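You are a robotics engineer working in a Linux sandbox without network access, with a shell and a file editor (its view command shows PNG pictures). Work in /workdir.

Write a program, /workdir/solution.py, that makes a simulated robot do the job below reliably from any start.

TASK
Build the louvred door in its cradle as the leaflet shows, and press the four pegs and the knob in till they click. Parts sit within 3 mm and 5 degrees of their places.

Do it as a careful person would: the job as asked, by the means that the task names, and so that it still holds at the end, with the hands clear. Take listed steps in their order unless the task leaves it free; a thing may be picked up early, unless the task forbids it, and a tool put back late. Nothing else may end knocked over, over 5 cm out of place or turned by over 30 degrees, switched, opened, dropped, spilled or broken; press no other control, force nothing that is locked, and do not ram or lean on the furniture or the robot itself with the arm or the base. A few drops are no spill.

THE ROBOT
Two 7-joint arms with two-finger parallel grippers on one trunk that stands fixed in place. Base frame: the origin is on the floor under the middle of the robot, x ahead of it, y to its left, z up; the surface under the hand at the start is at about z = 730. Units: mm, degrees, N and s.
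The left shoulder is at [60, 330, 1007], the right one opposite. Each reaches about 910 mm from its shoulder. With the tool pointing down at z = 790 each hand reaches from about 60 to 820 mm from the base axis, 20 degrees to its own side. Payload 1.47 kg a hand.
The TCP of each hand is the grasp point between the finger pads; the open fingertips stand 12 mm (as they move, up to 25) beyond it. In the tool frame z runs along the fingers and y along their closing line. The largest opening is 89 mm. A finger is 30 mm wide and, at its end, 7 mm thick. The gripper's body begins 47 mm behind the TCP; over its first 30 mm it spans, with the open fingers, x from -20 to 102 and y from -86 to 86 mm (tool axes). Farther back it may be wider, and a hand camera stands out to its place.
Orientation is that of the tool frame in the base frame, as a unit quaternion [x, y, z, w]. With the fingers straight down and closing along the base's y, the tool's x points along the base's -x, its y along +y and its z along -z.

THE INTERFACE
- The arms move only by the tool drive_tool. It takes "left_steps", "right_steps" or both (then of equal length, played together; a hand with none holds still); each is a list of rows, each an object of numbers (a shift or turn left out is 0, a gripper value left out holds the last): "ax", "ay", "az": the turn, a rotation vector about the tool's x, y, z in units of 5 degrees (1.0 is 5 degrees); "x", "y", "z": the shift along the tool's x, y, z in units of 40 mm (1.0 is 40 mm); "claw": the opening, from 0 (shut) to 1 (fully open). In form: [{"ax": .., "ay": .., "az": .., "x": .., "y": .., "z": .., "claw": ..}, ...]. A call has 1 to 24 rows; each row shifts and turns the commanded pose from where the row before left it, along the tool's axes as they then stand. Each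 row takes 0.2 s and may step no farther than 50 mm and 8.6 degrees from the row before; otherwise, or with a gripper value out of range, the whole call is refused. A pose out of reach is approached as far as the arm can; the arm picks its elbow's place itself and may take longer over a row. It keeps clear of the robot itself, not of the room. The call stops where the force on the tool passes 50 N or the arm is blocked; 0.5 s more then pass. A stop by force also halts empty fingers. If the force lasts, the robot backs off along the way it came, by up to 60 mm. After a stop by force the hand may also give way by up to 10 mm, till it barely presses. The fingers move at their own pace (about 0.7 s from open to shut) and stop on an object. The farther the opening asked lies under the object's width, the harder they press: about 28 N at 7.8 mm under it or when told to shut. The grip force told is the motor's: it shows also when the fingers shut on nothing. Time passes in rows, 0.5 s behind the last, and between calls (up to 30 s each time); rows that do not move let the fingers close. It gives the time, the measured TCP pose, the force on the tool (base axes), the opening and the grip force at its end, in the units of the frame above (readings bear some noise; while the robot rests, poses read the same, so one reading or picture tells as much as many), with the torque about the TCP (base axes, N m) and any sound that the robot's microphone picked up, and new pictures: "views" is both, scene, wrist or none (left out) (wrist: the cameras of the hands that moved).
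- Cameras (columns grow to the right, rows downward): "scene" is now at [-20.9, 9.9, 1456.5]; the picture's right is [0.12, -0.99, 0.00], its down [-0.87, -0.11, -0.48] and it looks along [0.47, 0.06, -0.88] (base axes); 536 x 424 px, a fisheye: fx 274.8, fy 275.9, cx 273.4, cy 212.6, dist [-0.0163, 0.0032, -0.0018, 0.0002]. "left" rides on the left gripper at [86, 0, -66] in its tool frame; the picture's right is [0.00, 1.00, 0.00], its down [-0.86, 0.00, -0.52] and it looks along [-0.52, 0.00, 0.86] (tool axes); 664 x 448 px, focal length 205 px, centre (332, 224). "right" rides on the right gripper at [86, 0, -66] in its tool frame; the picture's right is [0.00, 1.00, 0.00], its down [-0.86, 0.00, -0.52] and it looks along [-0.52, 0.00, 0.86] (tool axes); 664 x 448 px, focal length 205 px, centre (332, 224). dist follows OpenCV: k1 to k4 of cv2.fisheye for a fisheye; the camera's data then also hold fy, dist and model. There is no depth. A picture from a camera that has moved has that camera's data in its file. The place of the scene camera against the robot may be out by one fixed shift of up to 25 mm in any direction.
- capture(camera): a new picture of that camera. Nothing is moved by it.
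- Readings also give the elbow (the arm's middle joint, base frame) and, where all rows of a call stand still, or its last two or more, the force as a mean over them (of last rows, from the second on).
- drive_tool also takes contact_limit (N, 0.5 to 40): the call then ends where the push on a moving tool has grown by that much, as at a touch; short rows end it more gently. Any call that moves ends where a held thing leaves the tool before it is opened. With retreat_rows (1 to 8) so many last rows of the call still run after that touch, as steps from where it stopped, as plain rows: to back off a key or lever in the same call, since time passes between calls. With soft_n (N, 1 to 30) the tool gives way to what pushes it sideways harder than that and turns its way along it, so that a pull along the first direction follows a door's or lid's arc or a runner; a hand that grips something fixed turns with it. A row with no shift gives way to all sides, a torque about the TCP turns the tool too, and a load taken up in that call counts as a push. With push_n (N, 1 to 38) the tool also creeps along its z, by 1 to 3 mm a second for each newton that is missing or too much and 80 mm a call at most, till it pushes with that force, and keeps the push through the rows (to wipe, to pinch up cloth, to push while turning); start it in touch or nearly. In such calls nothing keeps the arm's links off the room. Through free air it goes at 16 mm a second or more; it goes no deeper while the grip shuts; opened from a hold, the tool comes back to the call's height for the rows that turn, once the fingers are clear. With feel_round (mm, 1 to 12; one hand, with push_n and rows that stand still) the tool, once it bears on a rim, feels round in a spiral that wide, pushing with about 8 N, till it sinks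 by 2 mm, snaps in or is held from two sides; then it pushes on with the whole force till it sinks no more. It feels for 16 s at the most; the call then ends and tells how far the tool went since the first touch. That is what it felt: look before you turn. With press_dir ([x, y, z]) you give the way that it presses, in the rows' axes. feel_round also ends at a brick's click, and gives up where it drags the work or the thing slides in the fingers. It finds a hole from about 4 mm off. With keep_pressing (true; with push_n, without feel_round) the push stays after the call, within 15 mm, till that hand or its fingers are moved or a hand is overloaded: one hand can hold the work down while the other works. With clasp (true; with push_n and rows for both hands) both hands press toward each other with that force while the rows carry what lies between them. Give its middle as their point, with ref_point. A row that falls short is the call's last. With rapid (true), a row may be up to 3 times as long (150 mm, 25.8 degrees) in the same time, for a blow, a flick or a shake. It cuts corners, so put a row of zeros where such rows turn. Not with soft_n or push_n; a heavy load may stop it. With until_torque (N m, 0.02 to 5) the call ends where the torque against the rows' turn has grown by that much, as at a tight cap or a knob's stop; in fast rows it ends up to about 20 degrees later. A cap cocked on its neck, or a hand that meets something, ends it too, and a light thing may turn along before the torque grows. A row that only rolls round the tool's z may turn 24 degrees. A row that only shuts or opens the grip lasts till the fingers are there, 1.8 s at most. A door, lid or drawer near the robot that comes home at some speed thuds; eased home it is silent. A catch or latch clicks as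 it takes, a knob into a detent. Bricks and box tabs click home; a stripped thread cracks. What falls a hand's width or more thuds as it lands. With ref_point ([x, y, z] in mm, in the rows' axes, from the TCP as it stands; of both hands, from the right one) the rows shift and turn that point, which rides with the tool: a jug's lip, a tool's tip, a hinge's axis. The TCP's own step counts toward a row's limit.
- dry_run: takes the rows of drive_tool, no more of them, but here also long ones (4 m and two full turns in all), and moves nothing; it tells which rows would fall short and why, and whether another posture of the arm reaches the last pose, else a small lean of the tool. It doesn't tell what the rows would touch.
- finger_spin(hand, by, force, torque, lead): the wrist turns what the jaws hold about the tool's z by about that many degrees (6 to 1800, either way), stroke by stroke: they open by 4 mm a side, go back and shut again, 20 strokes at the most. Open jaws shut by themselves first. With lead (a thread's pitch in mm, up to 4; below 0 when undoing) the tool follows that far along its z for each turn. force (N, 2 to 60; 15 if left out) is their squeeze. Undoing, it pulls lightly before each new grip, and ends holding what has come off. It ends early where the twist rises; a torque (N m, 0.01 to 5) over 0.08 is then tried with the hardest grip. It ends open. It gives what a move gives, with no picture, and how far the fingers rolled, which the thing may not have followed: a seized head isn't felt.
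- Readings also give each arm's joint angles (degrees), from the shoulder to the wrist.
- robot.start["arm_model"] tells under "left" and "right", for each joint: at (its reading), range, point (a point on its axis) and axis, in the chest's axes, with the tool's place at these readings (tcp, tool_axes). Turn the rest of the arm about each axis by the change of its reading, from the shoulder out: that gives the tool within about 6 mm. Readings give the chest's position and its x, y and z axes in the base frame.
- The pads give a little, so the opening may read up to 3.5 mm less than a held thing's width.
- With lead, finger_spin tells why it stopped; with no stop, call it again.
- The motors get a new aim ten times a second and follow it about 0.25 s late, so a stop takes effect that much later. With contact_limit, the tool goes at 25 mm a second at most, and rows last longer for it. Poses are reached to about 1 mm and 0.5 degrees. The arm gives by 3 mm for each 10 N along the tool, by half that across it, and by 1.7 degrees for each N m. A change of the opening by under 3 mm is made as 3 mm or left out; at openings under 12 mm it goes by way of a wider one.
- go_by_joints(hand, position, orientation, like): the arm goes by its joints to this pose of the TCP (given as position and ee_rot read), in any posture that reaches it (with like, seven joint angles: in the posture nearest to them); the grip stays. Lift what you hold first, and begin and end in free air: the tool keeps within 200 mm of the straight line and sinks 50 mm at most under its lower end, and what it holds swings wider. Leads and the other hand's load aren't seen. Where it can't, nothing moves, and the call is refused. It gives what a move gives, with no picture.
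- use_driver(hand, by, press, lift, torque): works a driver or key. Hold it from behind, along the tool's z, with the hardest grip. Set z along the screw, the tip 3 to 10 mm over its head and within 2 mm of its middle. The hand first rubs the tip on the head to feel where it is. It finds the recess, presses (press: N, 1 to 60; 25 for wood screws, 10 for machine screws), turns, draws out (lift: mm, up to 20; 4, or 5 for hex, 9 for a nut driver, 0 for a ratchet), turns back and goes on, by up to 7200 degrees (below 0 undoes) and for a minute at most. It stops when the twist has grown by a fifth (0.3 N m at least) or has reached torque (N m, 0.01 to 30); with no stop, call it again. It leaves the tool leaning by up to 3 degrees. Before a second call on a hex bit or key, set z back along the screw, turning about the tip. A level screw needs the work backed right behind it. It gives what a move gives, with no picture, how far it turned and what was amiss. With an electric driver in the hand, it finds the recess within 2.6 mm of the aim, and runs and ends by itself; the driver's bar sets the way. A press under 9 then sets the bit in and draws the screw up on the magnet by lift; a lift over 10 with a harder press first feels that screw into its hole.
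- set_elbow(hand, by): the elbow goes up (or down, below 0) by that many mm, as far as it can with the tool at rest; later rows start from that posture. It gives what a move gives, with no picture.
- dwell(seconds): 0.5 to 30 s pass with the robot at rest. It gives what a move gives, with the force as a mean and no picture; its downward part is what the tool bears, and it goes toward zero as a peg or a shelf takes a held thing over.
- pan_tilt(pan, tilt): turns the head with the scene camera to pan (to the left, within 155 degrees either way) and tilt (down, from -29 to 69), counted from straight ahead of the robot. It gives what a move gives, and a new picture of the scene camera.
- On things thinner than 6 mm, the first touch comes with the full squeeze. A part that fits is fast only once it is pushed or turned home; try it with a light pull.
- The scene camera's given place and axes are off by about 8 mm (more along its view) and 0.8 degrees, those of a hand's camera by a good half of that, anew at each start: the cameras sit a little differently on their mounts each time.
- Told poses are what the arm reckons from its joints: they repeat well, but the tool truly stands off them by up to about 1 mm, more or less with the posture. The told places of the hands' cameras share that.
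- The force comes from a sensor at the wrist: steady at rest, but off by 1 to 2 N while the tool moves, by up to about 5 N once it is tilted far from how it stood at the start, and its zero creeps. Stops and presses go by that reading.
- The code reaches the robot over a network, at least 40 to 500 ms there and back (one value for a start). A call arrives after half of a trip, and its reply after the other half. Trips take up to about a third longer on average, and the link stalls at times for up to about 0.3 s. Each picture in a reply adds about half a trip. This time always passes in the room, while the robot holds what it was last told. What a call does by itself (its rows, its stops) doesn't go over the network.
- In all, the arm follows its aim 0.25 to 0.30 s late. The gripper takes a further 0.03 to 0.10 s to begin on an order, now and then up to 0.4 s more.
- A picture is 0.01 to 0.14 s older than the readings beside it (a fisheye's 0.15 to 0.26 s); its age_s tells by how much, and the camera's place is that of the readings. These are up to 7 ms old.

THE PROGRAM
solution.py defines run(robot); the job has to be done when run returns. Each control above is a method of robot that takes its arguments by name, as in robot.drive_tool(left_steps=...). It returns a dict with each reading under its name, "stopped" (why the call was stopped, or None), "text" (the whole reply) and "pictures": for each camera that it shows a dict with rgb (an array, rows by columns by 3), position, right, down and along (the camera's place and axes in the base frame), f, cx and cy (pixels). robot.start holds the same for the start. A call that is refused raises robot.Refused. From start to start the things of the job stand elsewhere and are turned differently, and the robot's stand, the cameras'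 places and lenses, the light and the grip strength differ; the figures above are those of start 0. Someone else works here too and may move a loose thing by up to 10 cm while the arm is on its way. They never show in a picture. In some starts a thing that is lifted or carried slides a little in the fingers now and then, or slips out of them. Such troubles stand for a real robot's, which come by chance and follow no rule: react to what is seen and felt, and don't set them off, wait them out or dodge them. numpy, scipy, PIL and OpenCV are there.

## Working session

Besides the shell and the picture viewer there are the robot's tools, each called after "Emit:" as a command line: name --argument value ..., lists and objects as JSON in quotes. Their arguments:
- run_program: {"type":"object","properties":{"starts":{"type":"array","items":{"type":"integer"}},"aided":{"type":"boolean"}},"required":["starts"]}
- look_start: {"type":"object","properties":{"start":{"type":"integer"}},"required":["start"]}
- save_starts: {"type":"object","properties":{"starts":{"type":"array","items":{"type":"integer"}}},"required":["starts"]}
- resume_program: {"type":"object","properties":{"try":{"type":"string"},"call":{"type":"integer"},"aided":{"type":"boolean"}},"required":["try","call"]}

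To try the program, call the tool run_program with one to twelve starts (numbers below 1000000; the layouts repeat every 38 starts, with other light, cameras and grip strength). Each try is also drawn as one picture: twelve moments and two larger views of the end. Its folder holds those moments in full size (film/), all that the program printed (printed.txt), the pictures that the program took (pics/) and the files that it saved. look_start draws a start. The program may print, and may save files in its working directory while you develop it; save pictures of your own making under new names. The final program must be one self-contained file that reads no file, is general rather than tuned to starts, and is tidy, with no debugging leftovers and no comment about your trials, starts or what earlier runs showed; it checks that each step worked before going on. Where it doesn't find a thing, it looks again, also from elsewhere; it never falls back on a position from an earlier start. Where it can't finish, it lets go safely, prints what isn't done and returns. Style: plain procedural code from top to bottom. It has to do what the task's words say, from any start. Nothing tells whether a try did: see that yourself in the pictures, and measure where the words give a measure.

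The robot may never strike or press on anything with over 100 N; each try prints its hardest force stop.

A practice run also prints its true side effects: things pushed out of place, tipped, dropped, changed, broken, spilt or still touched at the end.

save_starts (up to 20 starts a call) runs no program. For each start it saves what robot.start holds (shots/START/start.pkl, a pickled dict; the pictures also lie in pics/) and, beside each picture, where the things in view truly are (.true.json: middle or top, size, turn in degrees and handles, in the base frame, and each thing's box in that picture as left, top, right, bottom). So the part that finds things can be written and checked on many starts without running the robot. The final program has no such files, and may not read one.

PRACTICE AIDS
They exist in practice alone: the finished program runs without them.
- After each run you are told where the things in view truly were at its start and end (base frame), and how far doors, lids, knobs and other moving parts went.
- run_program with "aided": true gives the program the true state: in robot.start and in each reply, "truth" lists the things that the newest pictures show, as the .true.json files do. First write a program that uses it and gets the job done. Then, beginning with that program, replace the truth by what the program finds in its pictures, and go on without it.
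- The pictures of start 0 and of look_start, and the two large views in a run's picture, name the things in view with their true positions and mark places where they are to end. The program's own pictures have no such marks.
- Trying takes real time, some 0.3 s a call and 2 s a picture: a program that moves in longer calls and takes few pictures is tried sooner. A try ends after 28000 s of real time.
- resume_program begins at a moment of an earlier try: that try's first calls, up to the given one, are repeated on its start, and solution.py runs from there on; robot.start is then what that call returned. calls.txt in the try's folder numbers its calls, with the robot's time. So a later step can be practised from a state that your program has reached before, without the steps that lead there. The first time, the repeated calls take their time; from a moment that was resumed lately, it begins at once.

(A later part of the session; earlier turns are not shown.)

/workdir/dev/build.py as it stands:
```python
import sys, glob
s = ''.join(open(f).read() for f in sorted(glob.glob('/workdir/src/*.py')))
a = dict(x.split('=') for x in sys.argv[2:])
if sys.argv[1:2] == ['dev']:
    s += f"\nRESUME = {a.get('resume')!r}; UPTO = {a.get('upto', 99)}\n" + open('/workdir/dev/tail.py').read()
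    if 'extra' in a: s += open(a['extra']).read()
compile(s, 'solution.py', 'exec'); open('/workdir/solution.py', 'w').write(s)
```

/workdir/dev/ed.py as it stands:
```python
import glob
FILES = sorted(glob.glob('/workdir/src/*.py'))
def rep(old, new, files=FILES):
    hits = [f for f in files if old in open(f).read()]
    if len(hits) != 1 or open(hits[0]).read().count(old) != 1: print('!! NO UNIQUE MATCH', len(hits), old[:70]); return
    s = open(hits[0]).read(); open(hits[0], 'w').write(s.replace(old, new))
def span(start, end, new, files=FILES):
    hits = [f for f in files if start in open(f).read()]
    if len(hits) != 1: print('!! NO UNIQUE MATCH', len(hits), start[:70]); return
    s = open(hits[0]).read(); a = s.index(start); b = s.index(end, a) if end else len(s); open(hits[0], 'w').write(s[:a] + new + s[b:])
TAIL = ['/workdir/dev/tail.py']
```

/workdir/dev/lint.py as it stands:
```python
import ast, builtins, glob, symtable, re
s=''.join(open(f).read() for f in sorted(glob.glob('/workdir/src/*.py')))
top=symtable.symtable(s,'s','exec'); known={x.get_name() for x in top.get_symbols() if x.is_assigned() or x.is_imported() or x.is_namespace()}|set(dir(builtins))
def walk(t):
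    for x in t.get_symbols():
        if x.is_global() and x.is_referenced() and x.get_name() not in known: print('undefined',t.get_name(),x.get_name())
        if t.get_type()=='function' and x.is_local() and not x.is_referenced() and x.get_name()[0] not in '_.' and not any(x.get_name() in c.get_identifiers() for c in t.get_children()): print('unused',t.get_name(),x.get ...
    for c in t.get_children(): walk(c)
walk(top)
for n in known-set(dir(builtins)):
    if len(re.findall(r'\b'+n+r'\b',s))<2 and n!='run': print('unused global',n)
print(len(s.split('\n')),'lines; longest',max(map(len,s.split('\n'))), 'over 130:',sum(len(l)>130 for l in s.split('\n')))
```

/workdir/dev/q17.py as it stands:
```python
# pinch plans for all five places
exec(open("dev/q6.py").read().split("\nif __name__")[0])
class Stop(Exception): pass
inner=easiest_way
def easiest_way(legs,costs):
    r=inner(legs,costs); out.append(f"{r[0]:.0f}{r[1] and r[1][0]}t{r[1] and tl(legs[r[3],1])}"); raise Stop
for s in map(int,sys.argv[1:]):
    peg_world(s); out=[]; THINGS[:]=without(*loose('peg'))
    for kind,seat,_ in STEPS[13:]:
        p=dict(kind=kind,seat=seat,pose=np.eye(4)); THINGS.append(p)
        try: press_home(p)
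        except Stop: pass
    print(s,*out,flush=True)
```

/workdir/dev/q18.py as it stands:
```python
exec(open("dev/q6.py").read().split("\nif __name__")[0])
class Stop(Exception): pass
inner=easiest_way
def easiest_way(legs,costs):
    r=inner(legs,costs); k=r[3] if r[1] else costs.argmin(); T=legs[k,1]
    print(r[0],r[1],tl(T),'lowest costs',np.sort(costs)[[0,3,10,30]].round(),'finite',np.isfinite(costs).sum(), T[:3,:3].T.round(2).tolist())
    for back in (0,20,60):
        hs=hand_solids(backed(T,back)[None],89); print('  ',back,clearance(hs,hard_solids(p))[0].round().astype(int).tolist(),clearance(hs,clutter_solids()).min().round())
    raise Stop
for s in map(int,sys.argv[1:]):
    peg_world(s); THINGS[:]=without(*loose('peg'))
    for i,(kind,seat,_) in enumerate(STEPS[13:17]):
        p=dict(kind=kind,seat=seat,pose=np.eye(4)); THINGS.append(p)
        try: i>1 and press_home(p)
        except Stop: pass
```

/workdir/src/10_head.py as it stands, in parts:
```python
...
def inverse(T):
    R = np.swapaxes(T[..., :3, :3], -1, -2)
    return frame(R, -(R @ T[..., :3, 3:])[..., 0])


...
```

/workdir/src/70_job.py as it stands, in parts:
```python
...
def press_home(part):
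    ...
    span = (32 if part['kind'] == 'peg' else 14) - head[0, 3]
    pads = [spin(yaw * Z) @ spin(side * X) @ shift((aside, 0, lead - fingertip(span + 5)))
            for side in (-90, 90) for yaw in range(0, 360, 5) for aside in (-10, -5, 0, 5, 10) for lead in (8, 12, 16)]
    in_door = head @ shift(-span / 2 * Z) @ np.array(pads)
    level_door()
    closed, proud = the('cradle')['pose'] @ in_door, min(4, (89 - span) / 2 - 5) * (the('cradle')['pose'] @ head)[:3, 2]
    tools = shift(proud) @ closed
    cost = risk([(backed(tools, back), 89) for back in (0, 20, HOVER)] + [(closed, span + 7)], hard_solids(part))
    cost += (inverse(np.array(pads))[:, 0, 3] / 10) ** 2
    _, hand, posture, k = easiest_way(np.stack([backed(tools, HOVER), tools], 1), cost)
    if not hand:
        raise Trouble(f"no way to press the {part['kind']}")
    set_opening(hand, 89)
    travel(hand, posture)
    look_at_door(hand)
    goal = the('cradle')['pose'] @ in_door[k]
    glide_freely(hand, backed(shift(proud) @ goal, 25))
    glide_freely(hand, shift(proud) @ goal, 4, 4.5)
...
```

```bash
cd /workdir && python dev/q18.py 17 18 19 22 14; sed -n 1,140p src/20_models.py
```

```text
26.12759477100819 right 50 lowest costs [26. 26. 26. 27.] finite 41 [[0.0, -0.64, -0.77], [-1.0, -0.0, 0.0], [-0.0, 0.77, -0.64]]
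   0 [20, 5, 20, 5, 20, 5, 20, 5, 9, 9, 20, 20, 10, 20, 20, 20, 14, 7, 20] 20.0
   20 [20, 5, 20, 5, 20, 10, 20, 14, 20, 20, 20, 20, 20, 20, 20, 20, 20, 20, 20] 20.0
   60 [20, 15, 20, 20, 20, 20, 20, 20, 20, 20, 20, 20, 20, 20, 20, 20, 20, 20, 20] 20.0
26.547968198530107 left 50 lowest costs [26. 26. 26. 26.] finite 72 [[-0.0, 0.64, -0.77], [1.0, 0.0, -0.0], [0.0, -0.77, -0.64]]
   0 [6, 20, 5, 20, 5, 20, 6, 20, 9, 9, 20, 20, 10, 20, 20, 20, 14, 20, 20] 20.0
   20 [5, 20, 6, 20, 10, 20, 14, 20, 20, 20, 20, 20, 20, 20, 20, 20, 20, 20, 20] 20.0
   60 [15, 20, 20, 20, 20, 20, 20, 20, 20, 20, 20, 20, 20, 20, 20, 20, 20, 20, 20] 20.0
26.13118694758186 right 50 lowest costs [26. 26. 26. 27.] finite 69 [[0.0, -0.64, -0.77], [-1.0, -0.0, 0.0], [-0.0, 0.77, -0.64]]
   0 [19, 5, 19, 6, 20, 6, 20, 5, 9, 9, 20, 20, 10, 20, 20, 20, 14, 7, 20] 20.0
   20 [19, 5, 20, 5, 20, 10, 20, 14, 20, 20, 20, 20, 20, 20, 20, 20, 20, 20, 20] 20.0
   60 [20, 15, 20, 20, 20, 20, 20, 20, 20, 20, 20, 20, 20, 20, 20, 20, 20, 20, 20] 20.0
8.833908259929451 left 90 lowest costs [ 7. 26. 26. 26.] finite 129 [[0.0, 0.0, 1.0], [-1.0, -0.0, 0.0], [0.0, -1.0, 0.0]]
   0 [19, 5, 19, 5, 20, 8, 20, 6, 18, 18, 20, 20, 20, 20, 20, 20, 20, 20, 20] 20.0
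   20 [19, 5, 19, 5, 19, 13, 20, 20, 20, 20, 20, 20, 20, 20, 20, 20, 20, 20, 20] 20.0
   60 [20, 20, 20, 20, 20, 20, 20, 20, 20, 20, 20, 20, 20, 20, 20, 20, 20, 20, 20] 20.0
26.09293039940934 right 50 lowest costs [26. 26. 26. 27.] finite 71 [[0.0, -0.64, -0.77], [-1.0, -0.0, 0.0], [-0.0, 0.77, -0.64]]
   0 [19, 5, 19, 5, 20, 6, 20, 5, 9, 9, 20, 20, 10, 20, 20, 20, 14, 8, 20] 20.0
   20 [19, 6, 20, 6, 20, 10, 20, 14, 20, 20, 20, 20, 20, 20, 20, 20, 20, 20, 20] 20.0
   60 [20, 15, 20, 20, 20, 20, 20, 20, 20, 20, 20, 20, 20, 20, 20, 20, 20, 20, 20] 20.0
8.89673869250604 left 90 lowest costs [ 7. 26. 26. 26.] finite 129 [[0.0, 0.0, 1.0], [-1.0, -0.0, 0.0], [0.0, -1.0, 0.0]]
   0 [19, 5, 19, 5, 19, 8, 19, 6, 18, 18, 20, 20, 20, 20, 20, 20, 20, 20, 20] 20.0
   20 [19, 5, 19, 5, 19, 13, 20, 20, 20, 20, 20, 20, 20, 20, 20, 20, 20, 20, 20] 20.0
   60 [20, 20, 20, 20, 20, 20, 20, 20, 20, 20, 20, 20, 20, 20, 20, 20, 20, 20, 20] 20.0
26.18309900447072 right 50 lowest costs [26. 26. 26. 27.] finite 47 [[0.0, -0.64, -0.77], [-1.0, -0.0, 0.0], [-0.0, 0.77, -0.64]]
   0 [19, 5, 19, 5, 20, 5, 20, 5, 9, 9, 20, 20, 10, 20, 20, 20, 14, 8, 20] 20.0
   20 [19, 5, 20, 5, 20, 10, 20, 14, 20, 20, 20, 20, 20, 20, 20, 20, 20, 20, 20] 20.0
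   60 [20, 15, 20, 20, 20, 20, 20, 20, 20, 20, 20, 20, 20, 20, 20, 20, 20, 20, 20] 20.0
26.896349894071154 left 55 lowest costs [26. 26. 27. 30.] finite 42 [[-0.0, 0.57, -0.82], [1.0, 0.0, -0.0], [0.0, -0.82, -0.57]]
   0 [5, 19, 5, 20, 5, 20, 5, 20, 7, 7, 19, 20, 8, 20, 20, 20, 17, 20, 20] 19.0
   20 [5, 19, 5, 20, 8, 20, 12, 20, 20, 20, 20, 20, 20, 20, 20, 20, 20, 20, 20] 6.0
   60 [13, 20, 20, 20, 20, 20, 20, 20, 20, 20, 20, 20, 20, 20, 20, 20, 20, 20, 20] 7.0
26.278918984755883 right 50 lowest costs [26. 26. 26. 27.] finite 50 [[0.0, -0.64, -0.77], [-1.0, -0.0, 0.0], [-0.0, 0.77, -0.64]]
   0 [19, 5, 19, 5, 20, 5, 20, 5, 9, 9, 20, 20, 10, 20, 20, 20, 14, 7, 20] 20.0
   20 [19, 5, 20, 5, 20, 10, 20, 14, 20, 20, 20, 20, 20, 20, 20, 20, 20, 20, 20] 20.0
   60 [20, 15, 20, 20, 20, 20, 20, 20, 20, 20, 20, 20, 20, 20, 20, 20, 20, 20, 20] 20.0
29.321667836914596 left 45 lowest costs [28. 30. 36. inf] finite 16 [[-0.0, 0.71, -0.71], [1.0, 0.0, -0.0], [0.0, -0.71, -0.71]]
   0 [5, 19, 5, 19, 5, 20, 5, 20, 4, 4, 17, 20, 5, 20, 20, 20, 5, 20, 20] 12.0
   20 [5, 20, 5, 20, 7, 20, 9, 20, 18, 18, 20, 20, 19, 20, 20, 20, 19, 20, 20] 20.0
   60 [10, 20, 20, 20, 20, 20, 20, 20, 20, 20, 20, 20, 20, 20, 20, 20, 20, 20, 20] 20.0


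# ---------------------------------------------------------------- the parts
# An edge is (start, end, normal of one face, normal of the other); a box is (low corner, high corner).

def centred(x, y, z0, z1):
    return (-x / 2, -y / 2, z0), (x / 2, y / 2, z1)


def box_edges(box):
    box, edges = np.array(box, float), []
    for k, side_i, side_j in itertools.product(range(3), (0, 1), (0, 1)):
        i, j = (k + 1) % 3, (k + 2) % 3
        ends = box.copy()
        ends[:, i], ends[:, j] = box[side_i, i], box[side_j, j]
        edges.append([*ends, np.eye(3)[i] * (2 * side_i - 1), np.eye(3)[j] * (2 * side_j - 1)])
    return edges


def outline(corners, normal):
    return [[corners[i - 1], corners[i], normal, normal] for i in range(len(corners))]


def slot_rim(T, width, length):
    corners = np.array([[1, 1, 0], [1, -1, 0], [-1, -1, 0], [-1, 1, 0]]) * (width / 2, length / 2, 0)
    return outline(apply(T, corners), T[:3, 2])


def round_rim(centre, normal, radius):
    spokes = turn(np.arange(16)[:, None] * 22.5 * normal) @ np.roll(normal, 1)
    return outline(centre + 1.01 * radius * spokes, normal)


def end_rim(radius, z, normal):
    return [[a, b, normal, unit((a + b) * (1, 1, 0))] for a, b, _, _ in round_rim(z * Z, Z, radius)]


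def barrel_edges(r0, z0, r1, z1):
    spokes = turn(np.arange(16)[:, None] * 22.5 * Z) @ X
    lean = (r0 - r1) / (z1 - z0) * Z
    return [[r0 * s + z0 * Z, r1 * s + z1 * Z] + [unit(turn(side * Z) @ s + lean) for side in (11.25, -11.25)] for s in spokes]


def shape(boxes, edges, flips=(), step=3.0, is_round=False):
    """Samples the edges and lists the turns that leave the shape as it is. The samples of one edge err together."""
    edges = np.array(edges, float)
    length = norm(edges[:, 1] - edges[:, 0])
    counts = np.maximum(np.where(length < 5, 1, 3), length // step).astype(int)
    weights = 1 / (0.1 + 0.02 * counts * np.where(length < 5, 16, 1))
    index = np.repeat(np.arange(len(edges)), counts)
    along = np.concatenate([(np.arange(c) + 0.8) / (c + 0.6) for c in counts])[:, None]
    start, end, face1, face2 = edges[index].transpose(1, 0, 2)
    bend = np.sum(face1 * face2, axis=1)
    boxes = np.array(boxes, float)
    return dict(boxes=boxes, edges=edges, points=start + along * (end - start), tangent=unit(end - start), weight=weights[index],
                faces=np.stack([face1, face2], 1), smooth=(bend > 0.8) & (bend < 0.99), round=is_round,
                cores=np.concatenate([boxes * (x, y, 1) for x, y in ((0.9, 0.4), (0.7, 0.7), (0.4, 0.9))]) if is_round else boxes,
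                flips=np.array([np.eye(4)] + [spin(180 * axis) for axis in flips]))


def stile_shape(side):
    """A stile with its slots on top (side 1) or underneath (side -1), and its holes toward -x."""
    box = centred(28, 340, -17, 17)
    edges = box_edges(box)
    for y, slant, width, length in [(y, SLANT, 6, 30) for y in SLAT_Y] + [(y, 0, 10.4, 28.4) for y in RAIL_Y]:
        edges += slot_rim(frame(turn(slant * Z), (0, y, 17 * side)) @ spin(90 * (1 - side) * Y), width, length)
    for y in RAIL_Y:
        edges += round_rim(np.array([-14, y, 5 * side]), -X, 4.2)
    if side < 0:
        edges += round_rim(np.array([-14, 0, KNOB_Z]), -X, 4.7)
    return shape([box], edges)


def rail_shape():
    boxes = [centred(28, 40, -60, 60), centred(10, 28, 60, 84), centred(10, 28, -84, -60)]
    edges = sum(map(box_edges, boxes), [])
    for side, z in itertools.product((-1, 1), (-72, 72)):
        edges += round_rim(np.array([5 * side, 0, z]), side * X, 4.2)
    return shape(boxes, edges, flips=(X, Y, Z), step=2.5)


def turned_shape(point, taper, *steps):
    """A round part from widening steps of (radius, z0, z1), tapered to a point of that radius. Its edges look rounded."""
    radius, z0, _ = steps[0]
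    edges = barrel_edges(point, z0 + 0.3, radius - 0.3, z0 + taper) + end_rim(point, z0 + 0.3, -Z)
    for k, (radius, z0, z1) in enumerate(steps):
        edges += barrel_edges(radius - 0.25, z0 + (1 if k else taper), radius - 0.25, z1) + end_rim(radius - 0.3, z0 + 0.4, -Z) * (k > 0)
    edges += end_rim(radius - 0.35, z1 - 0.3, Z)
    return shape([centred(2 * r, 2 * r, z0, z1) for r, z0, z1 in steps], edges, step=1.5, is_round=True)


def cradle_shape():
    base, trough = ((-45, -190, 0), (85, 190, 16.3)), ((-30, -185, 16.3), (34, 185, 61.3))
    posts = [((16, y - 12, 61.3), (34, y + 12, 229.3)) for y in (-158, 158)]
    walls = [((-30, -185, 16), (34, 185, 50)), ((-30, -185, 50), (-14.3, 185, 61)), ((14.3, -185, 50), (34, 185, 61)),
             ((-15, -185, 50), (15, -170.5, 61)), ((-15, 170.5, 50), (15, 185, 61))]
    edges = sum(map(box_edges, [base, trough] + posts), []) + slot_rim(shift(61.3 * Z), 28.6, 340.8)
    return shape([base] + walls + posts, edges)


def slat_block_shape():
    box = centred(200, 176, 0, 23.5)
    return shape([box], box_edges(box), flips=(Z,))


def rail_block_shape():
    box = centred(120, 190, 0, 30)
    edges = box_edges(box)
    for y in (-40, 40):
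        edges += slot_rim(shift((35, y, 30)), 11, 29)
    for y in (-38, 0, 38, 76):
        edges += round_rim(np.array([-35, y, 30]), Z, 4.5)
    return shape([box], edges)


def rack_shape():
    boxes = [centred(120, 180, 0, 5)] + [((-60, y - 10, 0), (60, y + 10, 16)) for y in (-100, 100)]
    return shape(boxes + [((-6, y - 6, 16), (6, y + 6, 40)) for y in (-100, 100)], sum(map(box_edges, boxes), []))


def finger_shape():
    """What the camera sees of a finger, from the middle of its pad's end."""
    pad, plate = ((-14.6, 0.25, -38), (14.6, 1.5, -2.1)), ((-15, 1.5, -22), (15, 6.1, -2.1))
    rib = (-8, 6, -35), (8, 12.9, -12.7)
    edges = [e for e in box_edges(pad) if e[0][1] == e[1][1] < 1 and e[1][2] > -10]
    edges += [e for e in box_edges(plate) + box_edges(rib) if e[1][1] > 6 and e[1][2] > -15]
    return shape([pad, plate, rib], edges, step=1.5)


SLANT = 35
SLAT_Y = 28 * np.arange(-4, 5)
RAIL_Y = (-150, 150)
KNOB_Z = 4
SHAPES = {
    'cradle': cradle_shape(), 'slat block': slat_block_shape(), 'rail block': rail_block_shape(),
    'hinge stile': stile_shape(1), 'knob stile': stile_shape(-1), 'rail': rail_shape(),
    'slat': shape([centred(6, 30, -72.5, 72.5)], box_edges(centred(5.2, 29.6, -72.4, 72.4)), flips=(X, Y, Z), step=2.5),
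    'rack': rack_shape(), 'finger': finger_shape(),
    'peg': turned_shape(2.3, 6, (4, -21, 1), (6, 1, 21)),
    'knob': turned_shape(3, 4, (4.5, -16.5, -6.5), (7, -6.5, 0.5), (12.2, 0.5, 16.4)),
```

```bash
cd /workdir && python - <<'E'
exec(open('dev/ed.py').read())
rep("    cost += (inverse(np.array(pads))[:, 0, 3] / 10) ** 2\n","    cost += (inverse(np.array(pads))[:, 0, 3] / 10) ** 2 + 25 * (tools[:, 2, 2] > -0.3)\n")
E
python dev/q17.py 18 19 14; python dev/build.py dev extra=dev/x_drop.py; python dev/lint.py | grep -v unused | head
```

```text
18 2rt0 3lt0 26rt50 26lt50 2lt0
19 2rt0 3lt0 26rt50 26lt50 2lt0
14 3rt5 3lt0 26rt50 29lt45 2lt0
1989 lines; longest 139 over 130: 16
```

Emit:
run_program --starts '[11,13,14,16,20,21]' --aided true

```text
start 11: the program ran to its end; ended at 1658 s after 769 calls; force stops 0; side effects: door slat7 is still touched; picture: runs/043_start11/film.png
truly, at the start (base frame, mm): hinge stile middle [373.0, 266.0, 763.0], turned -94.0 degrees; knob stile middle [305.0, 271.0, 763.0], turned -94.0 degrees; tenoned rail middle [390.0, -70.0, 820.0], turned -90.0 degrees; tenoned rail middle [390.0, -150.0, 820.0], turned -90.0 degrees; louvre slat middle [475.0, -51.0, 808.0], turned -84.0 degrees; louvre slat middle [482.0, -111.0, 808.0], turned -84.0 degrees; louvre slat middle [488.0, -170.0, 808.0], turned -84.0 degrees; louvre slat middle [544.0, -43.0, 808.0], turned -84.0 degrees; louvre slat middle [551.0, -103.0, 808.0], turned -84.0 degrees; louvre slat middle [558.0, -162.0, 808.0], turned -84.0 degrees; louvre slat middle [614.0, -35.0, 808.0], turned -84.0 degrees; louvre slat middle [621.0, -95.0, 808.0], turned -84.0 degrees; louvre slat middle [627.0, -154.0, 808.0], turned -84.0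 degrees; walnut peg middle [277.0, -93.0, 736.0], turned -88.0 degrees; walnut peg middle [320.0, -72.0, 759.0], turned 90.0 degrees; walnut peg middle [388.0, -231.0, 736.0], turned 168.0 degrees
truly, at the end (base frame, mm): hinge stile middle [495.0, 210.0, 797.0], turned -90.0 degrees; tenoned rail middle [495.0, 360.0, 874.0], turned 90.0 degrees; tenoned rail middle [495.0, 60.0, 874.0], turned -90.0 degrees; louvre slat middle [495.0, 322.0, 868.0], turned -55.0 degrees; louvre slat middle [585.0, -155.0, 857.0], turned 98.0 degrees; walnut peg middle [277.0, -93.0, 736.0], turned -88.0 degrees; walnut peg middle [388.0, -231.0, 736.0], turned 168.0 degrees; white knob middle [320.0, -186.0, 766.0], turned 90.0 degrees; slat holder middle [552.0, -103.0, 742.0], turned -83.0 degrees; yellow duster middle [570.0, -364.0, 758.0], its own corners [[544.0, -335.0, 739.0], [576.0, -443.0, 737.0], [562.0, -335.0, 781.0], [583.0, -274.0, 765.0]], 18% lying open; wax brush middle [385.0, -295.0, 783.0], turned -90.0 degrees; rail holder middle [355.0, -110.0, 745.0], turned -90.0 degrees; red stain bottle middle [385.0, -367.0, 770.0], turned -90.0 degrees; black stain bottle middle [310.0, -331.0, 770.0], turned -90.0 degrees; cream wax stick middle [310.0, -475.0, 768.0], turned -90.0 degrees; cork block middle [385.0, -439.0, 765.0], turned -90.0 degrees

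start 13: the program ran to its end; ended at 2321 s after 1367 calls; force stops 0; side effects: none; picture: runs/043_start13/film.png
truly, at the start (base frame, mm): hinge stile middle [333.0, 258.0, 763.0], turned -95.0 degrees; knob stile middle [265.0, 264.0, 763.0], turned -95.0 degrees; tenoned rail middle [340.0, -70.0, 820.0], turned -90.0 degrees; tenoned rail middle [340.0, -150.0, 820.0], turned -90.0 degrees; louvre slat middle [415.0, -72.0, 808.0], turned -86.0 degrees; louvre slat middle [420.0, -132.0, 808.0], turned -86.0 degrees; louvre slat middle [424.0, -192.0, 808.0], turned -86.0 degrees; louvre slat middle [485.0, -67.0, 808.0], turned -86.0 degrees; louvre slat middle [490.0, -127.0, 808.0], turned -86.0 degrees; louvre slat middle [494.0, -187.0, 808.0], turned -86.0 degrees; louvre slat middle [555.0, -62.0, 808.0], turned -86.0 degrees; louvre slat middle [559.0, -122.0, 808.0], turned -86.0 degrees; louvre slat middle [564.0, -182.0, 808.0], turned -86.0 degrees; walnut peg middle [270.0, -34.0, 759.0], turned 90.0 degrees; walnut peg middle [228.0, -31.0, 736.0], turned -97.0 degrees; walnut peg middle [270.0, -110.0, 759.0], turned 90.0 degrees
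truly, at the end (base frame, mm): hinge stile middle [444.0, 205.0, 797.0], turned -90.0 degrees; knob stile middle [444.0, 205.0, 951.0], turned -91.0 degrees; tenoned rail middle [445.0, 355.0, 874.0], turned -90.0 degrees; tenoned rail middle [443.0, 55.0, 874.0], turned -90.0 degrees; louvre slat middle [445.0, 317.0, 868.0], turned -55.0 degrees; louvre slat middle [444.0, 261.0, 868.0], turned -55.0 degrees; louvre slat middle [444.0, 177.0, 868.0], turned -55.0 degrees; louvre slat middle [444.0, 289.0, 868.0], turned -55.0 degrees; louvre slat middle [444.0, 233.0, 868.0], turned -55.0 degrees; louvre slat middle [443.0, 121.0, 868.0], turned -55.0 degrees; louvre slat middle [443.0, 93.0, 868.0], turned -55.0 degrees; louvre slat middle [444.0, 205.0, 868.0], turned -55.0 degrees; louvre slat middle [444.0, 149.0, 868.0], turned -55.0 degrees; walnut peg middle [432.0, 356.0, 946.0], turned -91.0 degrees; walnut peg middle [430.0, 55.0, 802.0], turned -91.0 degrees; white knob middle [423.0, 206.0, 955.0], turned -91.0 degrees

start 14: the program ran to its end; ended at 2296 s after 1216 calls; force stops 1, the hardest at 50 N; side effects: none; picture: runs/043_start14/film.png
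truly, at the start (base frame, mm): hinge stile middle [385.0, 259.0, 763.0], turned -81.0 degrees; knob stile middle [318.0, 248.0, 763.0], turned -81.0 degrees; tenoned rail middle [390.0, -20.0, 820.0], turned -90.0 degrees; tenoned rail middle [390.0, -100.0, 820.0], turned -90.0 degrees; louvre slat middle [486.0, -17.0, 808.0], turned -91.0 degrees; louvre slat middle [485.0, -77.0, 808.0], turned -91.0 degrees; louvre slat middle [484.0, -137.0, 808.0], turned -91.0 degrees; louvre slat middle [556.0, -19.0, 808.0], turned -91.0 degrees; louvre slat middle [555.0, -79.0, 808.0], turned -91.0 degrees; louvre slat middle [554.0, -139.0, 808.0], turned -91.0 degrees; louvre slat middle [626.0, -20.0, 808.0], turned -91.0 degrees; louvre slat middle [625.0, -80.0, 808.0], turned -91.0 degrees; louvre slat middle [624.0, -140.0, 808.0], turned -91.0 degrees; walnut peg middle [279.0, -112.0, 736.0], turned 77.0 degrees; walnut peg middle [428.0, 25.0, 736.0], turned -117.0 degrees; walnut peg middle [412.0, -177.0, 736.0], turned 168.0 degrees
truly, at the end (base frame, mm): hinge stile middle [495.0, 261.0, 797.0], turned -90.0 degrees; knob stile middle [496.0, 261.0, 951.0], turned -90.0 degrees; tenoned rail middle [496.0, 410.0, 874.0], turned -90.0 degrees; tenoned rail middle [495.0, 110.0, 874.0], turned -90.0 degrees; louvre slat middle [495.0, 372.0, 868.0], turned -55.0 degrees; louvre slat middle [496.0, 316.0, 868.0], turned -55.0 degrees; louvre slat middle [496.0, 232.0, 868.0], turned -55.0 degrees; louvre slat middle [496.0, 344.0, 868.0], turned -55.0 degrees; louvre slat middle [496.0, 288.0, 868.0], turned -55.0 degrees; louvre slat middle [495.0, 176.0, 868.0], turned -55.0 degrees; louvre slat middle [417.0, 424.0, 733.0], turned -1.0 degrees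; louvre slat middle [496.0, 260.0, 868.0], turned -55.0 degrees; louvre slat middle [496.0, 204.0, 868.0], turned -55.0 degrees; walnut peg middle [482.0, 111.0, 802.0], turned -90.0 degrees; walnut peg middle [483.0, 410.0, 802.0], turned 91.0 degrees; walnut peg middle [483.0, 411.0, 946.0], turned 90.0 degrees

start 16: the program ran to its end; ended at 2310 s after 1227 calls; force stops 0; side effects: none; picture: runs/043_start16/film.png
truly, at the start (base frame, mm): hinge stile middle [336.0, 271.0, 763.0], turned -96.0 degrees; knob stile middle [269.0, 279.0, 763.0], turned -96.0 degrees; tenoned rail middle [340.0, -70.0, 820.0], turned -90.0 degrees; tenoned rail middle [340.0, -150.0, 820.0], turned -90.0 degrees; louvre slat middle [437.0, -62.0, 808.0], turned -91.0 degrees; louvre slat middle [436.0, -122.0, 808.0], turned -91.0 degrees; louvre slat middle [435.0, -182.0, 808.0], turned -91.0 degrees; louvre slat middle [507.0, -63.0, 808.0], turned -91.0 degrees; louvre slat middle [506.0, -123.0, 808.0], turned -91.0 degrees; louvre slat middle [505.0, -183.0, 808.0], turned -91.0 degrees; louvre slat middle [577.0, -64.0, 808.0], turned -91.0 degrees; louvre slat middle [576.0, -124.0, 808.0], turned -91.0 degrees; louvre slat middle [575.0, -184.0, 808.0], turned -91.0 degrees; walnut peg middle [229.0, -81.0, 736.0], turned 67.0 degrees; walnut peg middle [225.0, -164.0, 736.0], turned 99.0 degrees; walnut peg middle [330.0, -247.0, 736.0], turned -138.0 degrees
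truly, at the end (base frame, mm): hinge stile middle [445.0, 211.0, 797.0], turned -90.0 degrees; knob stile middle [445.0, 211.0, 951.0], turned -90.0 degrees; tenoned rail middle [445.0, 361.0, 874.0], turned 90.0 degrees; tenoned rail middle [445.0, 60.0, 874.0], turned -90.0 degrees; louvre slat middle [445.0, 322.0, 868.0], turned -55.0 degrees; louvre slat middle [445.0, 266.0, 868.0], turned -55.0 degrees; louvre slat middle [445.0, 182.0, 868.0], turned -55.0 degrees; louvre slat middle [445.0, 294.0, 868.0], turned -55.0 degrees; louvre slat middle [445.0, 238.0, 868.0], turned -55.0 degrees; louvre slat middle [445.0, 126.0, 868.0], turned 125.0 degrees; louvre slat middle [445.0, 98.0, 868.0], turned 125.0 degrees; louvre slat middle [445.0, 210.0, 868.0], turned -55.0 degrees; louvre slat middle [445.0, 154.0, 868.0], turned -55.0 degrees; walnut peg middle [432.0, 361.0, 946.0], turned 90.0 degrees; walnut peg middle [432.0, 61.0, 802.0], turned 90.0 degrees; walnut peg middle [432.0, 360.0, 802.0], turned 91.0 degrees

start 20: the program ran to its end; ended at 1560 s after 859 calls; force stops 0; side effects: none; picture: runs/043_start20/film.png
truly, at the start (base frame, mm): hinge stile middle [370.0, 289.0, 763.0], turned -90.0 degrees; knob stile middle [302.0, 289.0, 763.0], turned -90.0 degrees; tenoned rail middle [390.0, -70.0, 820.0], turned -90.0 degrees; tenoned rail middle [390.0, -150.0, 820.0], turned -90.0 degrees; louvre slat middle [478.0, -66.0, 808.0], turned -84.0 degrees; louvre slat middle [484.0, -126.0, 808.0], turned -84.0 degrees; louvre slat middle [491.0, -186.0, 808.0], turned -84.0 degrees; louvre slat middle [548.0, -59.0, 808.0], turned -84.0 degrees; louvre slat middle [554.0, -118.0, 808.0], turned -84.0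 degrees; louvre slat middle [560.0, -178.0, 808.0], turned -84.0 degrees; louvre slat middle [617.0, -51.0, 808.0], turned -84.0 degrees; louvre slat middle [624.0, -111.0, 808.0], turned -84.0 degrees; louvre slat middle [630.0, -170.0, 808.0], turned -84.0 degrees; walnut peg middle [277.0, -24.0, 736.0], turned 83.0 degrees; walnut peg middle [274.0, -139.0, 736.0], turned -124.0 degrees; walnut peg middle [320.0, -110.0, 759.0], turned 90.0 degrees
truly, at the end (base frame, mm): hinge stile middle [495.0, 211.0, 797.0], turned -90.0 degrees; knob stile middle [495.0, 211.0, 951.0], turned -90.0 degrees; tenoned rail middle [495.0, 361.0, 874.0], turned 90.0 degrees; tenoned rail middle [495.0, 61.0, 874.0], turned -90.0 degrees; louvre slat middle [495.0, 322.0, 868.0], turned -55.0 degrees; louvre slat middle [495.0, 238.0, 868.0], turned -55.0 degrees; louvre slat middle [495.0, 99.0, 868.0], turned 125.0 degrees; louvre slat middle [495.0, 294.0, 868.0], turned -55.0 degrees; louvre slat middle [495.0, 211.0, 868.0], turned -55.0 degrees; louvre slat middle [495.0, 154.0, 868.0], turned -55.0 degrees; louvre slat middle [495.0, 266.0, 868.0], turned 125.0 degrees; louvre slat middle [495.0, 182.0, 868.0], turned 125.0 degrees; louvre slat middle [495.0, 126.0, 868.0], turned -55.0 degrees; walnut peg middle [482.0, 361.0, 946.0], turned 90.0 degrees; walnut peg middle [482.0, 61.0, 802.0], turned -90.0 degrees; walnut peg middle [482.0, 361.0, 802.0], turned 90.0 degrees

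start 21: the program ran to its end; ended at 3719 s after 1803 calls; force stops 1, the hardest at 50 N; side effects: none; picture: runs/043_start21/film.png
truly, at the start (base frame, mm): hinge stile middle [325.0, 230.0, 763.0], turned -91.0 degrees; knob stile middle [257.0, 231.0, 763.0], turned -91.0 degrees; tenoned rail middle [340.0, -70.0, 820.0], turned -90.0 degrees; tenoned rail middle [340.0, -150.0, 820.0], turned -90.0 degrees; louvre slat middle [414.0, -62.0, 808.0], turned -89.0 degrees; louvre slat middle [415.0, -122.0, 808.0], turned -89.0 degrees; louvre slat middle [416.0, -182.0, 808.0], turned -89.0 degrees; louvre slat middle [484.0, -61.0, 808.0], turned -89.0 degrees; louvre slat middle [485.0, -121.0, 808.0], turned -89.0 degrees; louvre slat middle [486.0, -181.0, 808.0], turned -89.0 degrees; louvre slat middle [554.0, -60.0, 808.0], turned -89.0 degrees; louvre slat middle [555.0, -120.0, 808.0], turned -89.0 degrees; louvre slat middle [556.0, -180.0, 808.0], turned -89.0 degrees; walnut peg middle [270.0, -34.0, 759.0], turned 90.0 degrees; walnut peg middle [270.0, -72.0, 759.0], turned 90.0 degrees; walnut peg middle [270.0, -110.0, 759.0], turned 90.0 degrees
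truly, at the end (base frame, mm): hinge stile middle [445.0, 205.0, 797.0], turned -90.0 degrees; knob stile middle [445.0, 205.0, 951.0], turned -90.0 degrees; tenoned rail middle [444.0, 355.0, 874.0], turned 90.0 degrees; tenoned rail middle [446.0, 55.0, 874.0], turned -90.0 degrees; louvre slat middle [444.0, 317.0, 868.0], turned -55.0 degrees; louvre slat middle [445.0, 261.0, 868.0], turned -55.0 degrees; louvre slat middle [445.0, 177.0, 868.0], turned -55.0 degrees; louvre slat middle [445.0, 289.0, 868.0], turned -55.0 degrees; louvre slat middle [445.0, 233.0, 868.0], turned -55.0 degrees; louvre slat middle [445.0, 121.0, 868.0], turned 125.0 degrees; louvre slat middle [376.0, 168.0, 733.0], turned -179.0 degrees; louvre slat middle [445.0, 205.0, 868.0], turned -55.0 degrees; louvre slat middle [445.0, 149.0, 868.0], turned -55.0 degrees; walnut peg middle [432.0, 55.0, 946.0], turned 90.0 degrees; walnut peg middle [431.0, 355.0, 802.0], turned -89.0 degrees; walnut peg middle [431.0, 355.0, 946.0], turned 90.0 degrees
```

```bash
cd /workdir; cat dev/r.py; for s in 11 13 14; do echo == $s; python dev/r.py 043_start$s | cut -c1-420; done
```

```text
# python dev/r.py RUN [all] : the lines of out.txt that show something unusual
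import sys, glob, re
for d in sorted(glob.glob(f'runs/{sys.argv[1]}*'), key=lambda d: int(d.split('start')[1])):
    print('==', d[5:]); taps = 0
    for l in open(d + '/out.txt').read().split('\n'):
        odd = l.count(' t(') > (1 if len(sys.argv) < 4 else int(sys.argv[3])) or l.count('|') > 1 + ('press' in l) or re.search(r'!!|stop|short|replan|felt|Trace|Error|File|^end|h\(|thud| m[0-3]?\d@| p([6-9]|\d\d)\.|JAM|refused|w(6[89]|7\d|5[3-9])\.', l) or ('stile' in l or ' s@' in l) and '~' in l or l.startswith('survey') and ':' in l
        taps += l.count(' t(')
        if l.strip() and (odd or sys.argv[2:3] == ['all']): print(re.sub(r'<heard: snap>', 'SNAP', l)[:420])
    print('missed taps', taps)
== 11
== 043_start11
0 hinge s@35 | R c5 w28 t15>15 d1.5 m85@39 g28.1 ~(0.1 1.0 5.5)(0.0 0.1 -0.1) <feel  it sank and bears again, or i> T(-0.3 2.1 11.6)(0.7 0.1 -0.1) m73@60 t=140
1 rail@60 | L c6 w40 t15>15 d1.3 m77@65 g40.0 h(-4.6 13.7 0.7)@73 h(2.0 -2.4 -0.4)@76 h(-1.3 1.6 0.3)@78 T(-0.2 0.1 15.2) m69@86 t=191
5 slat@166 | L c6 w6 t15>15 d1.6 m86@169 g6.0 DROP(507.3 212.2 959.4) <heard: thud> 
!! slat: the slat slipped out @179
5 slat@219 | L c6 w6 t0>0 d1.5 m83@223 g6.0 T(0.1 0.3 11.2) m39@246 t=492
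9 slat@323 | L c6 w6 t15>15 d1.1 m83@326 g6.0 DROP(458.3 -20.1 990.6) <heard: thud, thud> 
!! slat: the slat slipped out @336
10 slat@399 | L c20 w30 t1>90 d0.4 m91@405 g29.9 T(0.0 -0.2 10.5) | R c6 w6 t0>0 d4.6 m36@430 JAM replan | R c5 w6 t1>0 d3.2 m79@441 g6.0 T(0.5 0.0 11.5) m83@460 t=890
11 slat@460 | shove slat(35.2 31.3)l t0@460 short10@468 (31.6 28.2) survey t=988 cpu=26 cradle(495.3 210.0) 
| shove slat(40.9 18.7)l t0@506 short8@514 (36.8 16.9) survey t=1107 cpu=26 cradle(495.3 210.0) 
| shove slat(35.2 31.4)l t0@554 short9@562 (31.0 27.7) survey t=1227 cpu=27 cradle(495.2 210.1) 
!! slat: the slat was missed @608
11 slat@647 | shove slat(37.2 28.9)l t0@647 short9@655 (33.2 26.2) survey t=1465 cpu=27 cradle(495.3 210.1) 
| shove slat(37.1 29.1)l t0@693 short9@701 (33.7 26.4) survey t=1578 cpu=28 cradle(495.4 210.1) 
!! slat: the slat block is not where it was @755
!! slat: the slat block is not where it was @757
!! slat: the slat block is not where it was @759
!! SKIPPED @759
!! knob stile: the slat block is not where it was @761
!! knob stile: the slat block is not where it was @763
!! knob stile: the slat block is not where it was @765
!! knob stile: the slat block is not where it was @767
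!! SKIPPED @767
end t=1658 real=2953 cpu=357 looks=183
missed taps 0
== 13
== 043_start13
0 hinge s@35 | R c5 w28 t15>15 d1.8 m79@39 g28.1 ~(0.3 -0.7 7.2)(0.2 0.1 0.0) <feel > T(-1.9 -6.3 13.6)(1.4 -0.4 -0.1) short4@62 m39@63 t=126
1 rail@63 | L c6 w40 t15>15 d1.4 m79@68 g40.2 ~(0.3 -0.1 2.3) t(0.0 0.2 2.3) ~(0.3 -0.0 2.3) t(0.4 0.1 2.4) t(1.8 0.8 2.1) ~(-1.3 0.9 2.6) t(-1.4 0.8 2.6) ~(-0.1 -0.2 2.2) t(-0.4 -0.2 2.2) ~(-0.6 -0.5 2.4) t(-0.5 -0.5 2.2) ~(-0.1 0.9 2.3) t(0.3 1.0 2.4) t(2.1 -0.4 1.8) short3@142 ~(0.0 0.8 2.2) t(-0.2 0.7 2.2) ~(0.3 0.6 2.3) t(0.4 0.5 2.4) ~(-2.0 -0.9 2.4) t(-1.6 -0.9 2.5) ~(0.7 0.8 2.5) t(1.6 0.7 2.5) ~(2.2 -0.7 2.6
!! rail: the rail would not go in @215
1 rail@269 | R c5 w40 t0>0 d2.0 m73@272 g40.2 h(0.9 4.3 0.7)@284 h(-0.2 -4.9 0.9)@286 h(-0.4 5.8 -0.8)@288 T(0.2 -0.7 14.8) m22@294 m0@300 
!! rail: the rail is not in its seat @300
1 rail@339 | L c7 w40 t15>15 d1.1 m67@343 g40.2 h(-1.1 3.8 -0.1)@354 T(0.3 -0.1 15.3) m64@365 t=592
!! slat: the slat slipped out @454
9 slat@596 | R c6 w6 t0>0 d3.0 m67@600 g5.9 DROP(408.5 -17.6 935.9) <heard: thud> 
!! slat: the slat slipped out @610
11 slat@703 | L c20 w30 t14>75 d0.8 m73@707 g30.0 h(-4.1 1.3 0.5)@717 felt(0.0 -0.0) T(0.8 -0.4 10.6) | R c9 w6 t15>15 d1.1 m33@735 [stop@742 stopped in row 4 (right hand): the held thing left the tool;] 
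!! slat: the slat slipped out @742
11 slat@780 | R c8 w6 t5>15 d3.3 m70@783 g5.9 h(1.9 4.6 0.2)@797 felt(-0.2 -0.7) t(1.9 -0.4 1.4) t(1.3 0.1 1.4) t(1.1 -2.5 1.7) t(0.7 1.2 1.5) h(1.3 0.0 -3.4)@816 felt(-0.4 -1.8) T(-1.0 -0.2 11.6) m79@830 t=1351
12 knob st@830 | R c5 w28 t15>15 d0.3 m89@834 g28.1 ~(0.2 -0.4 4.5)(-0.0 0.2 0.0) <feel > T(-0.0 0.4 25.0)(1.1 -0.2 -0.7) short7@854 m71@855 t=1403
14 peg@939 | R c10 w12 t59>41 d0.9 m61@943 g12.1 DROP(342.1 3.5 890.4) <heard: thud> <heard: thud> 
!! peg: the peg slipped out @955
survey t=1627 cpu=21 cradle(445.1 204.2) peg:3
14 peg@992 close peg:3 [79, 67] | R c9 w42 t0>0 d0.8 m67@1010 g42.1 T(1.7 -0.8 0.3) | R c9 w12 t0>30 d0.8 m74@1036 g12.1 ~(0.5 -0.4 7.8) T(0.6 -0.1 14.4) | press SNAP L t0 w65.1/28 t=1784
15 peg@1069 | L c32 w42 t15>0 d1.2 m78@1073 g42.1 h(0.9 -1.5 0.2)@1088 T(2.3 -0.4 -0.3) | L c11 w12 t0>45 d2.8 m73@1098 g12.5 ~(-0.7 0.2 10.6) T(-0.7 0.2 14.3) | press SNAP L t50 w66.3/28 short4@1128 t=1899
!! peg: no peg was found @1192
survey t=2071 cpu=20 cradle(444.6 204.4) peg:3
!! peg: no peg was found @1292
!! SKIPPED @1292
survey t=2247 cpu=13 cradle(444.8 204.4) peg:3
end t=2321 real=4283 cpu=462 looks=320
missed taps 24
== 14
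== 043_start14
5 slat@172 | L c6 w6 t15>15 d1.5 m87@175 g5.9 DROP(453.5 314.0 960.2) <heard: thud> 
!! slat: the slat slipped out @185
5 slat@225 | L c6 w6 t0>0 d4.5 m71@229 g5.9 felt(0.0 0.1) T(0.2 0.0 10.7) m84@254 t=449
9 slat@326 | L c6 w6 t15>15 d1.2 m81@330 g5.9 DROP(503.0 -29.6 965.1) <heard: thud> 
!! slat: the slat slipped out @340
10 slat@402 | R c18 w30 t34>60 d0.5 m33@407 g30.0 T(0.3 0.5 11.7) | R c8 w6 t30>30 d1.3 m88@434 g5.9 T(-0.3 -0.4 11.5) m83@456 t=776
| shove slat(-34.8 45.2)l t18@503 short7@511 short4@512 (-29.2 42.9) survey t=954 cpu=25 cradle(495.0 260.3) 
!! slat: the slat was missed @556
short3@558 survey t=1062 cpu=25 cradle(494.9 260.4) peg:3
!! slat: the slat was missed @605
short5@607 survey t=1166 cpu=25 cradle(495.0 260.4) 
!! slat: the slat was missed @654
short4@656 survey t=1272 cpu=27 cradle(494.9 260.3) 
11 slat@693 | L c28 w30 t1>90 d1.0 m92@698 [stop@702 stopped in row 1 (left hand): the force on the tool passed i] 
!! slat: the slat was missed @702
!! SKIPPED @702
survey t=1374 cpu=25 cradle(495.0 260.2) peg:3
close  [64, 74, 68, 65] | L c11 w12 t0>0 d2.1 m71@819 g12.4 ~(0.5 0.2 5.3) ~(-0.5 0.4 11.3) t(-0.7 0.3 11.6) ~(-0.7 0.1 10.4) t(-1.0 -0.1 10.8) ~(1.8 0.3 3.4) t(1.7 0.1 3.6) ~(-2.2 -0.4 9.4) t(-1.0 -0.4 9.7) h(-2.1 1.1 0.3)@857 ~(-1.1 0.2 7.6) ~(-0.8 -0.1 8.9) t(-0.8 -0.1 9.5) ~(-0.6 -0.5 7.2) ~(-0.3 -1.1 9.1) t(-0.6 -0.7 9.4) ~(-0.7 0.7 9.9) T(-0.3 0.5 13.9) | press SNAP L t0 w65.1/28 t=1661
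14 peg@890 | L c11 w12 t45>69 d2.2 m66@894 g12.4 [refused@903] [refused@904] [refused@905] DROP(383.2 118.2 975.5) <heard: thud> 
!! peg: the peg slipped out @909
14 peg@948 close  [81, 73, 71] | R c7 w8 t0>0 d1.0 m82@967 g7.6 T(1.9 0.2 -0.1) | L c9 w12 t0>15 d1.8 m57@992 g11.9 s37@1000 ~(0.3 0.1 7.1) T(0.2 -0.1 15.2) | press SNAP L t0 w65.1/28 t=1929
15 peg@1025 | L c9 w42 t0>0 d1.8 m56@1029 g42.1 T(1.6 -0.0 0.0) | L c13 w12 t0>45 d2.4 m83@1051 g12.4 h(1.6 0.2 -0.1)@1059 ~(-1.0 -0.4 9.9) T(-0.7 -0.2 14.0) | press SNAP L t49 w66.4/28 t=2049
16 peg@1085 | shove rail(-0.1 26.0)l t18@1085 (0.7 26.1) close  [83] | R c19 w42 t0>0 d0.6 m66@1111 g42.1 T(1.1 0.3 -0.6) | L c16 w12 t0>45 d3.2 m79@1135 g12.4 t(-0.0 -0.4 1.1) t(-0.3 -0.5 0.9) ~(0.3 1.0 8.9) T(0.7 0.8 14.8) | press SNAP L t50 w66.4/28 t=2228
end t=2296 real=4258 cpu=510 looks=274
missed taps 8
```

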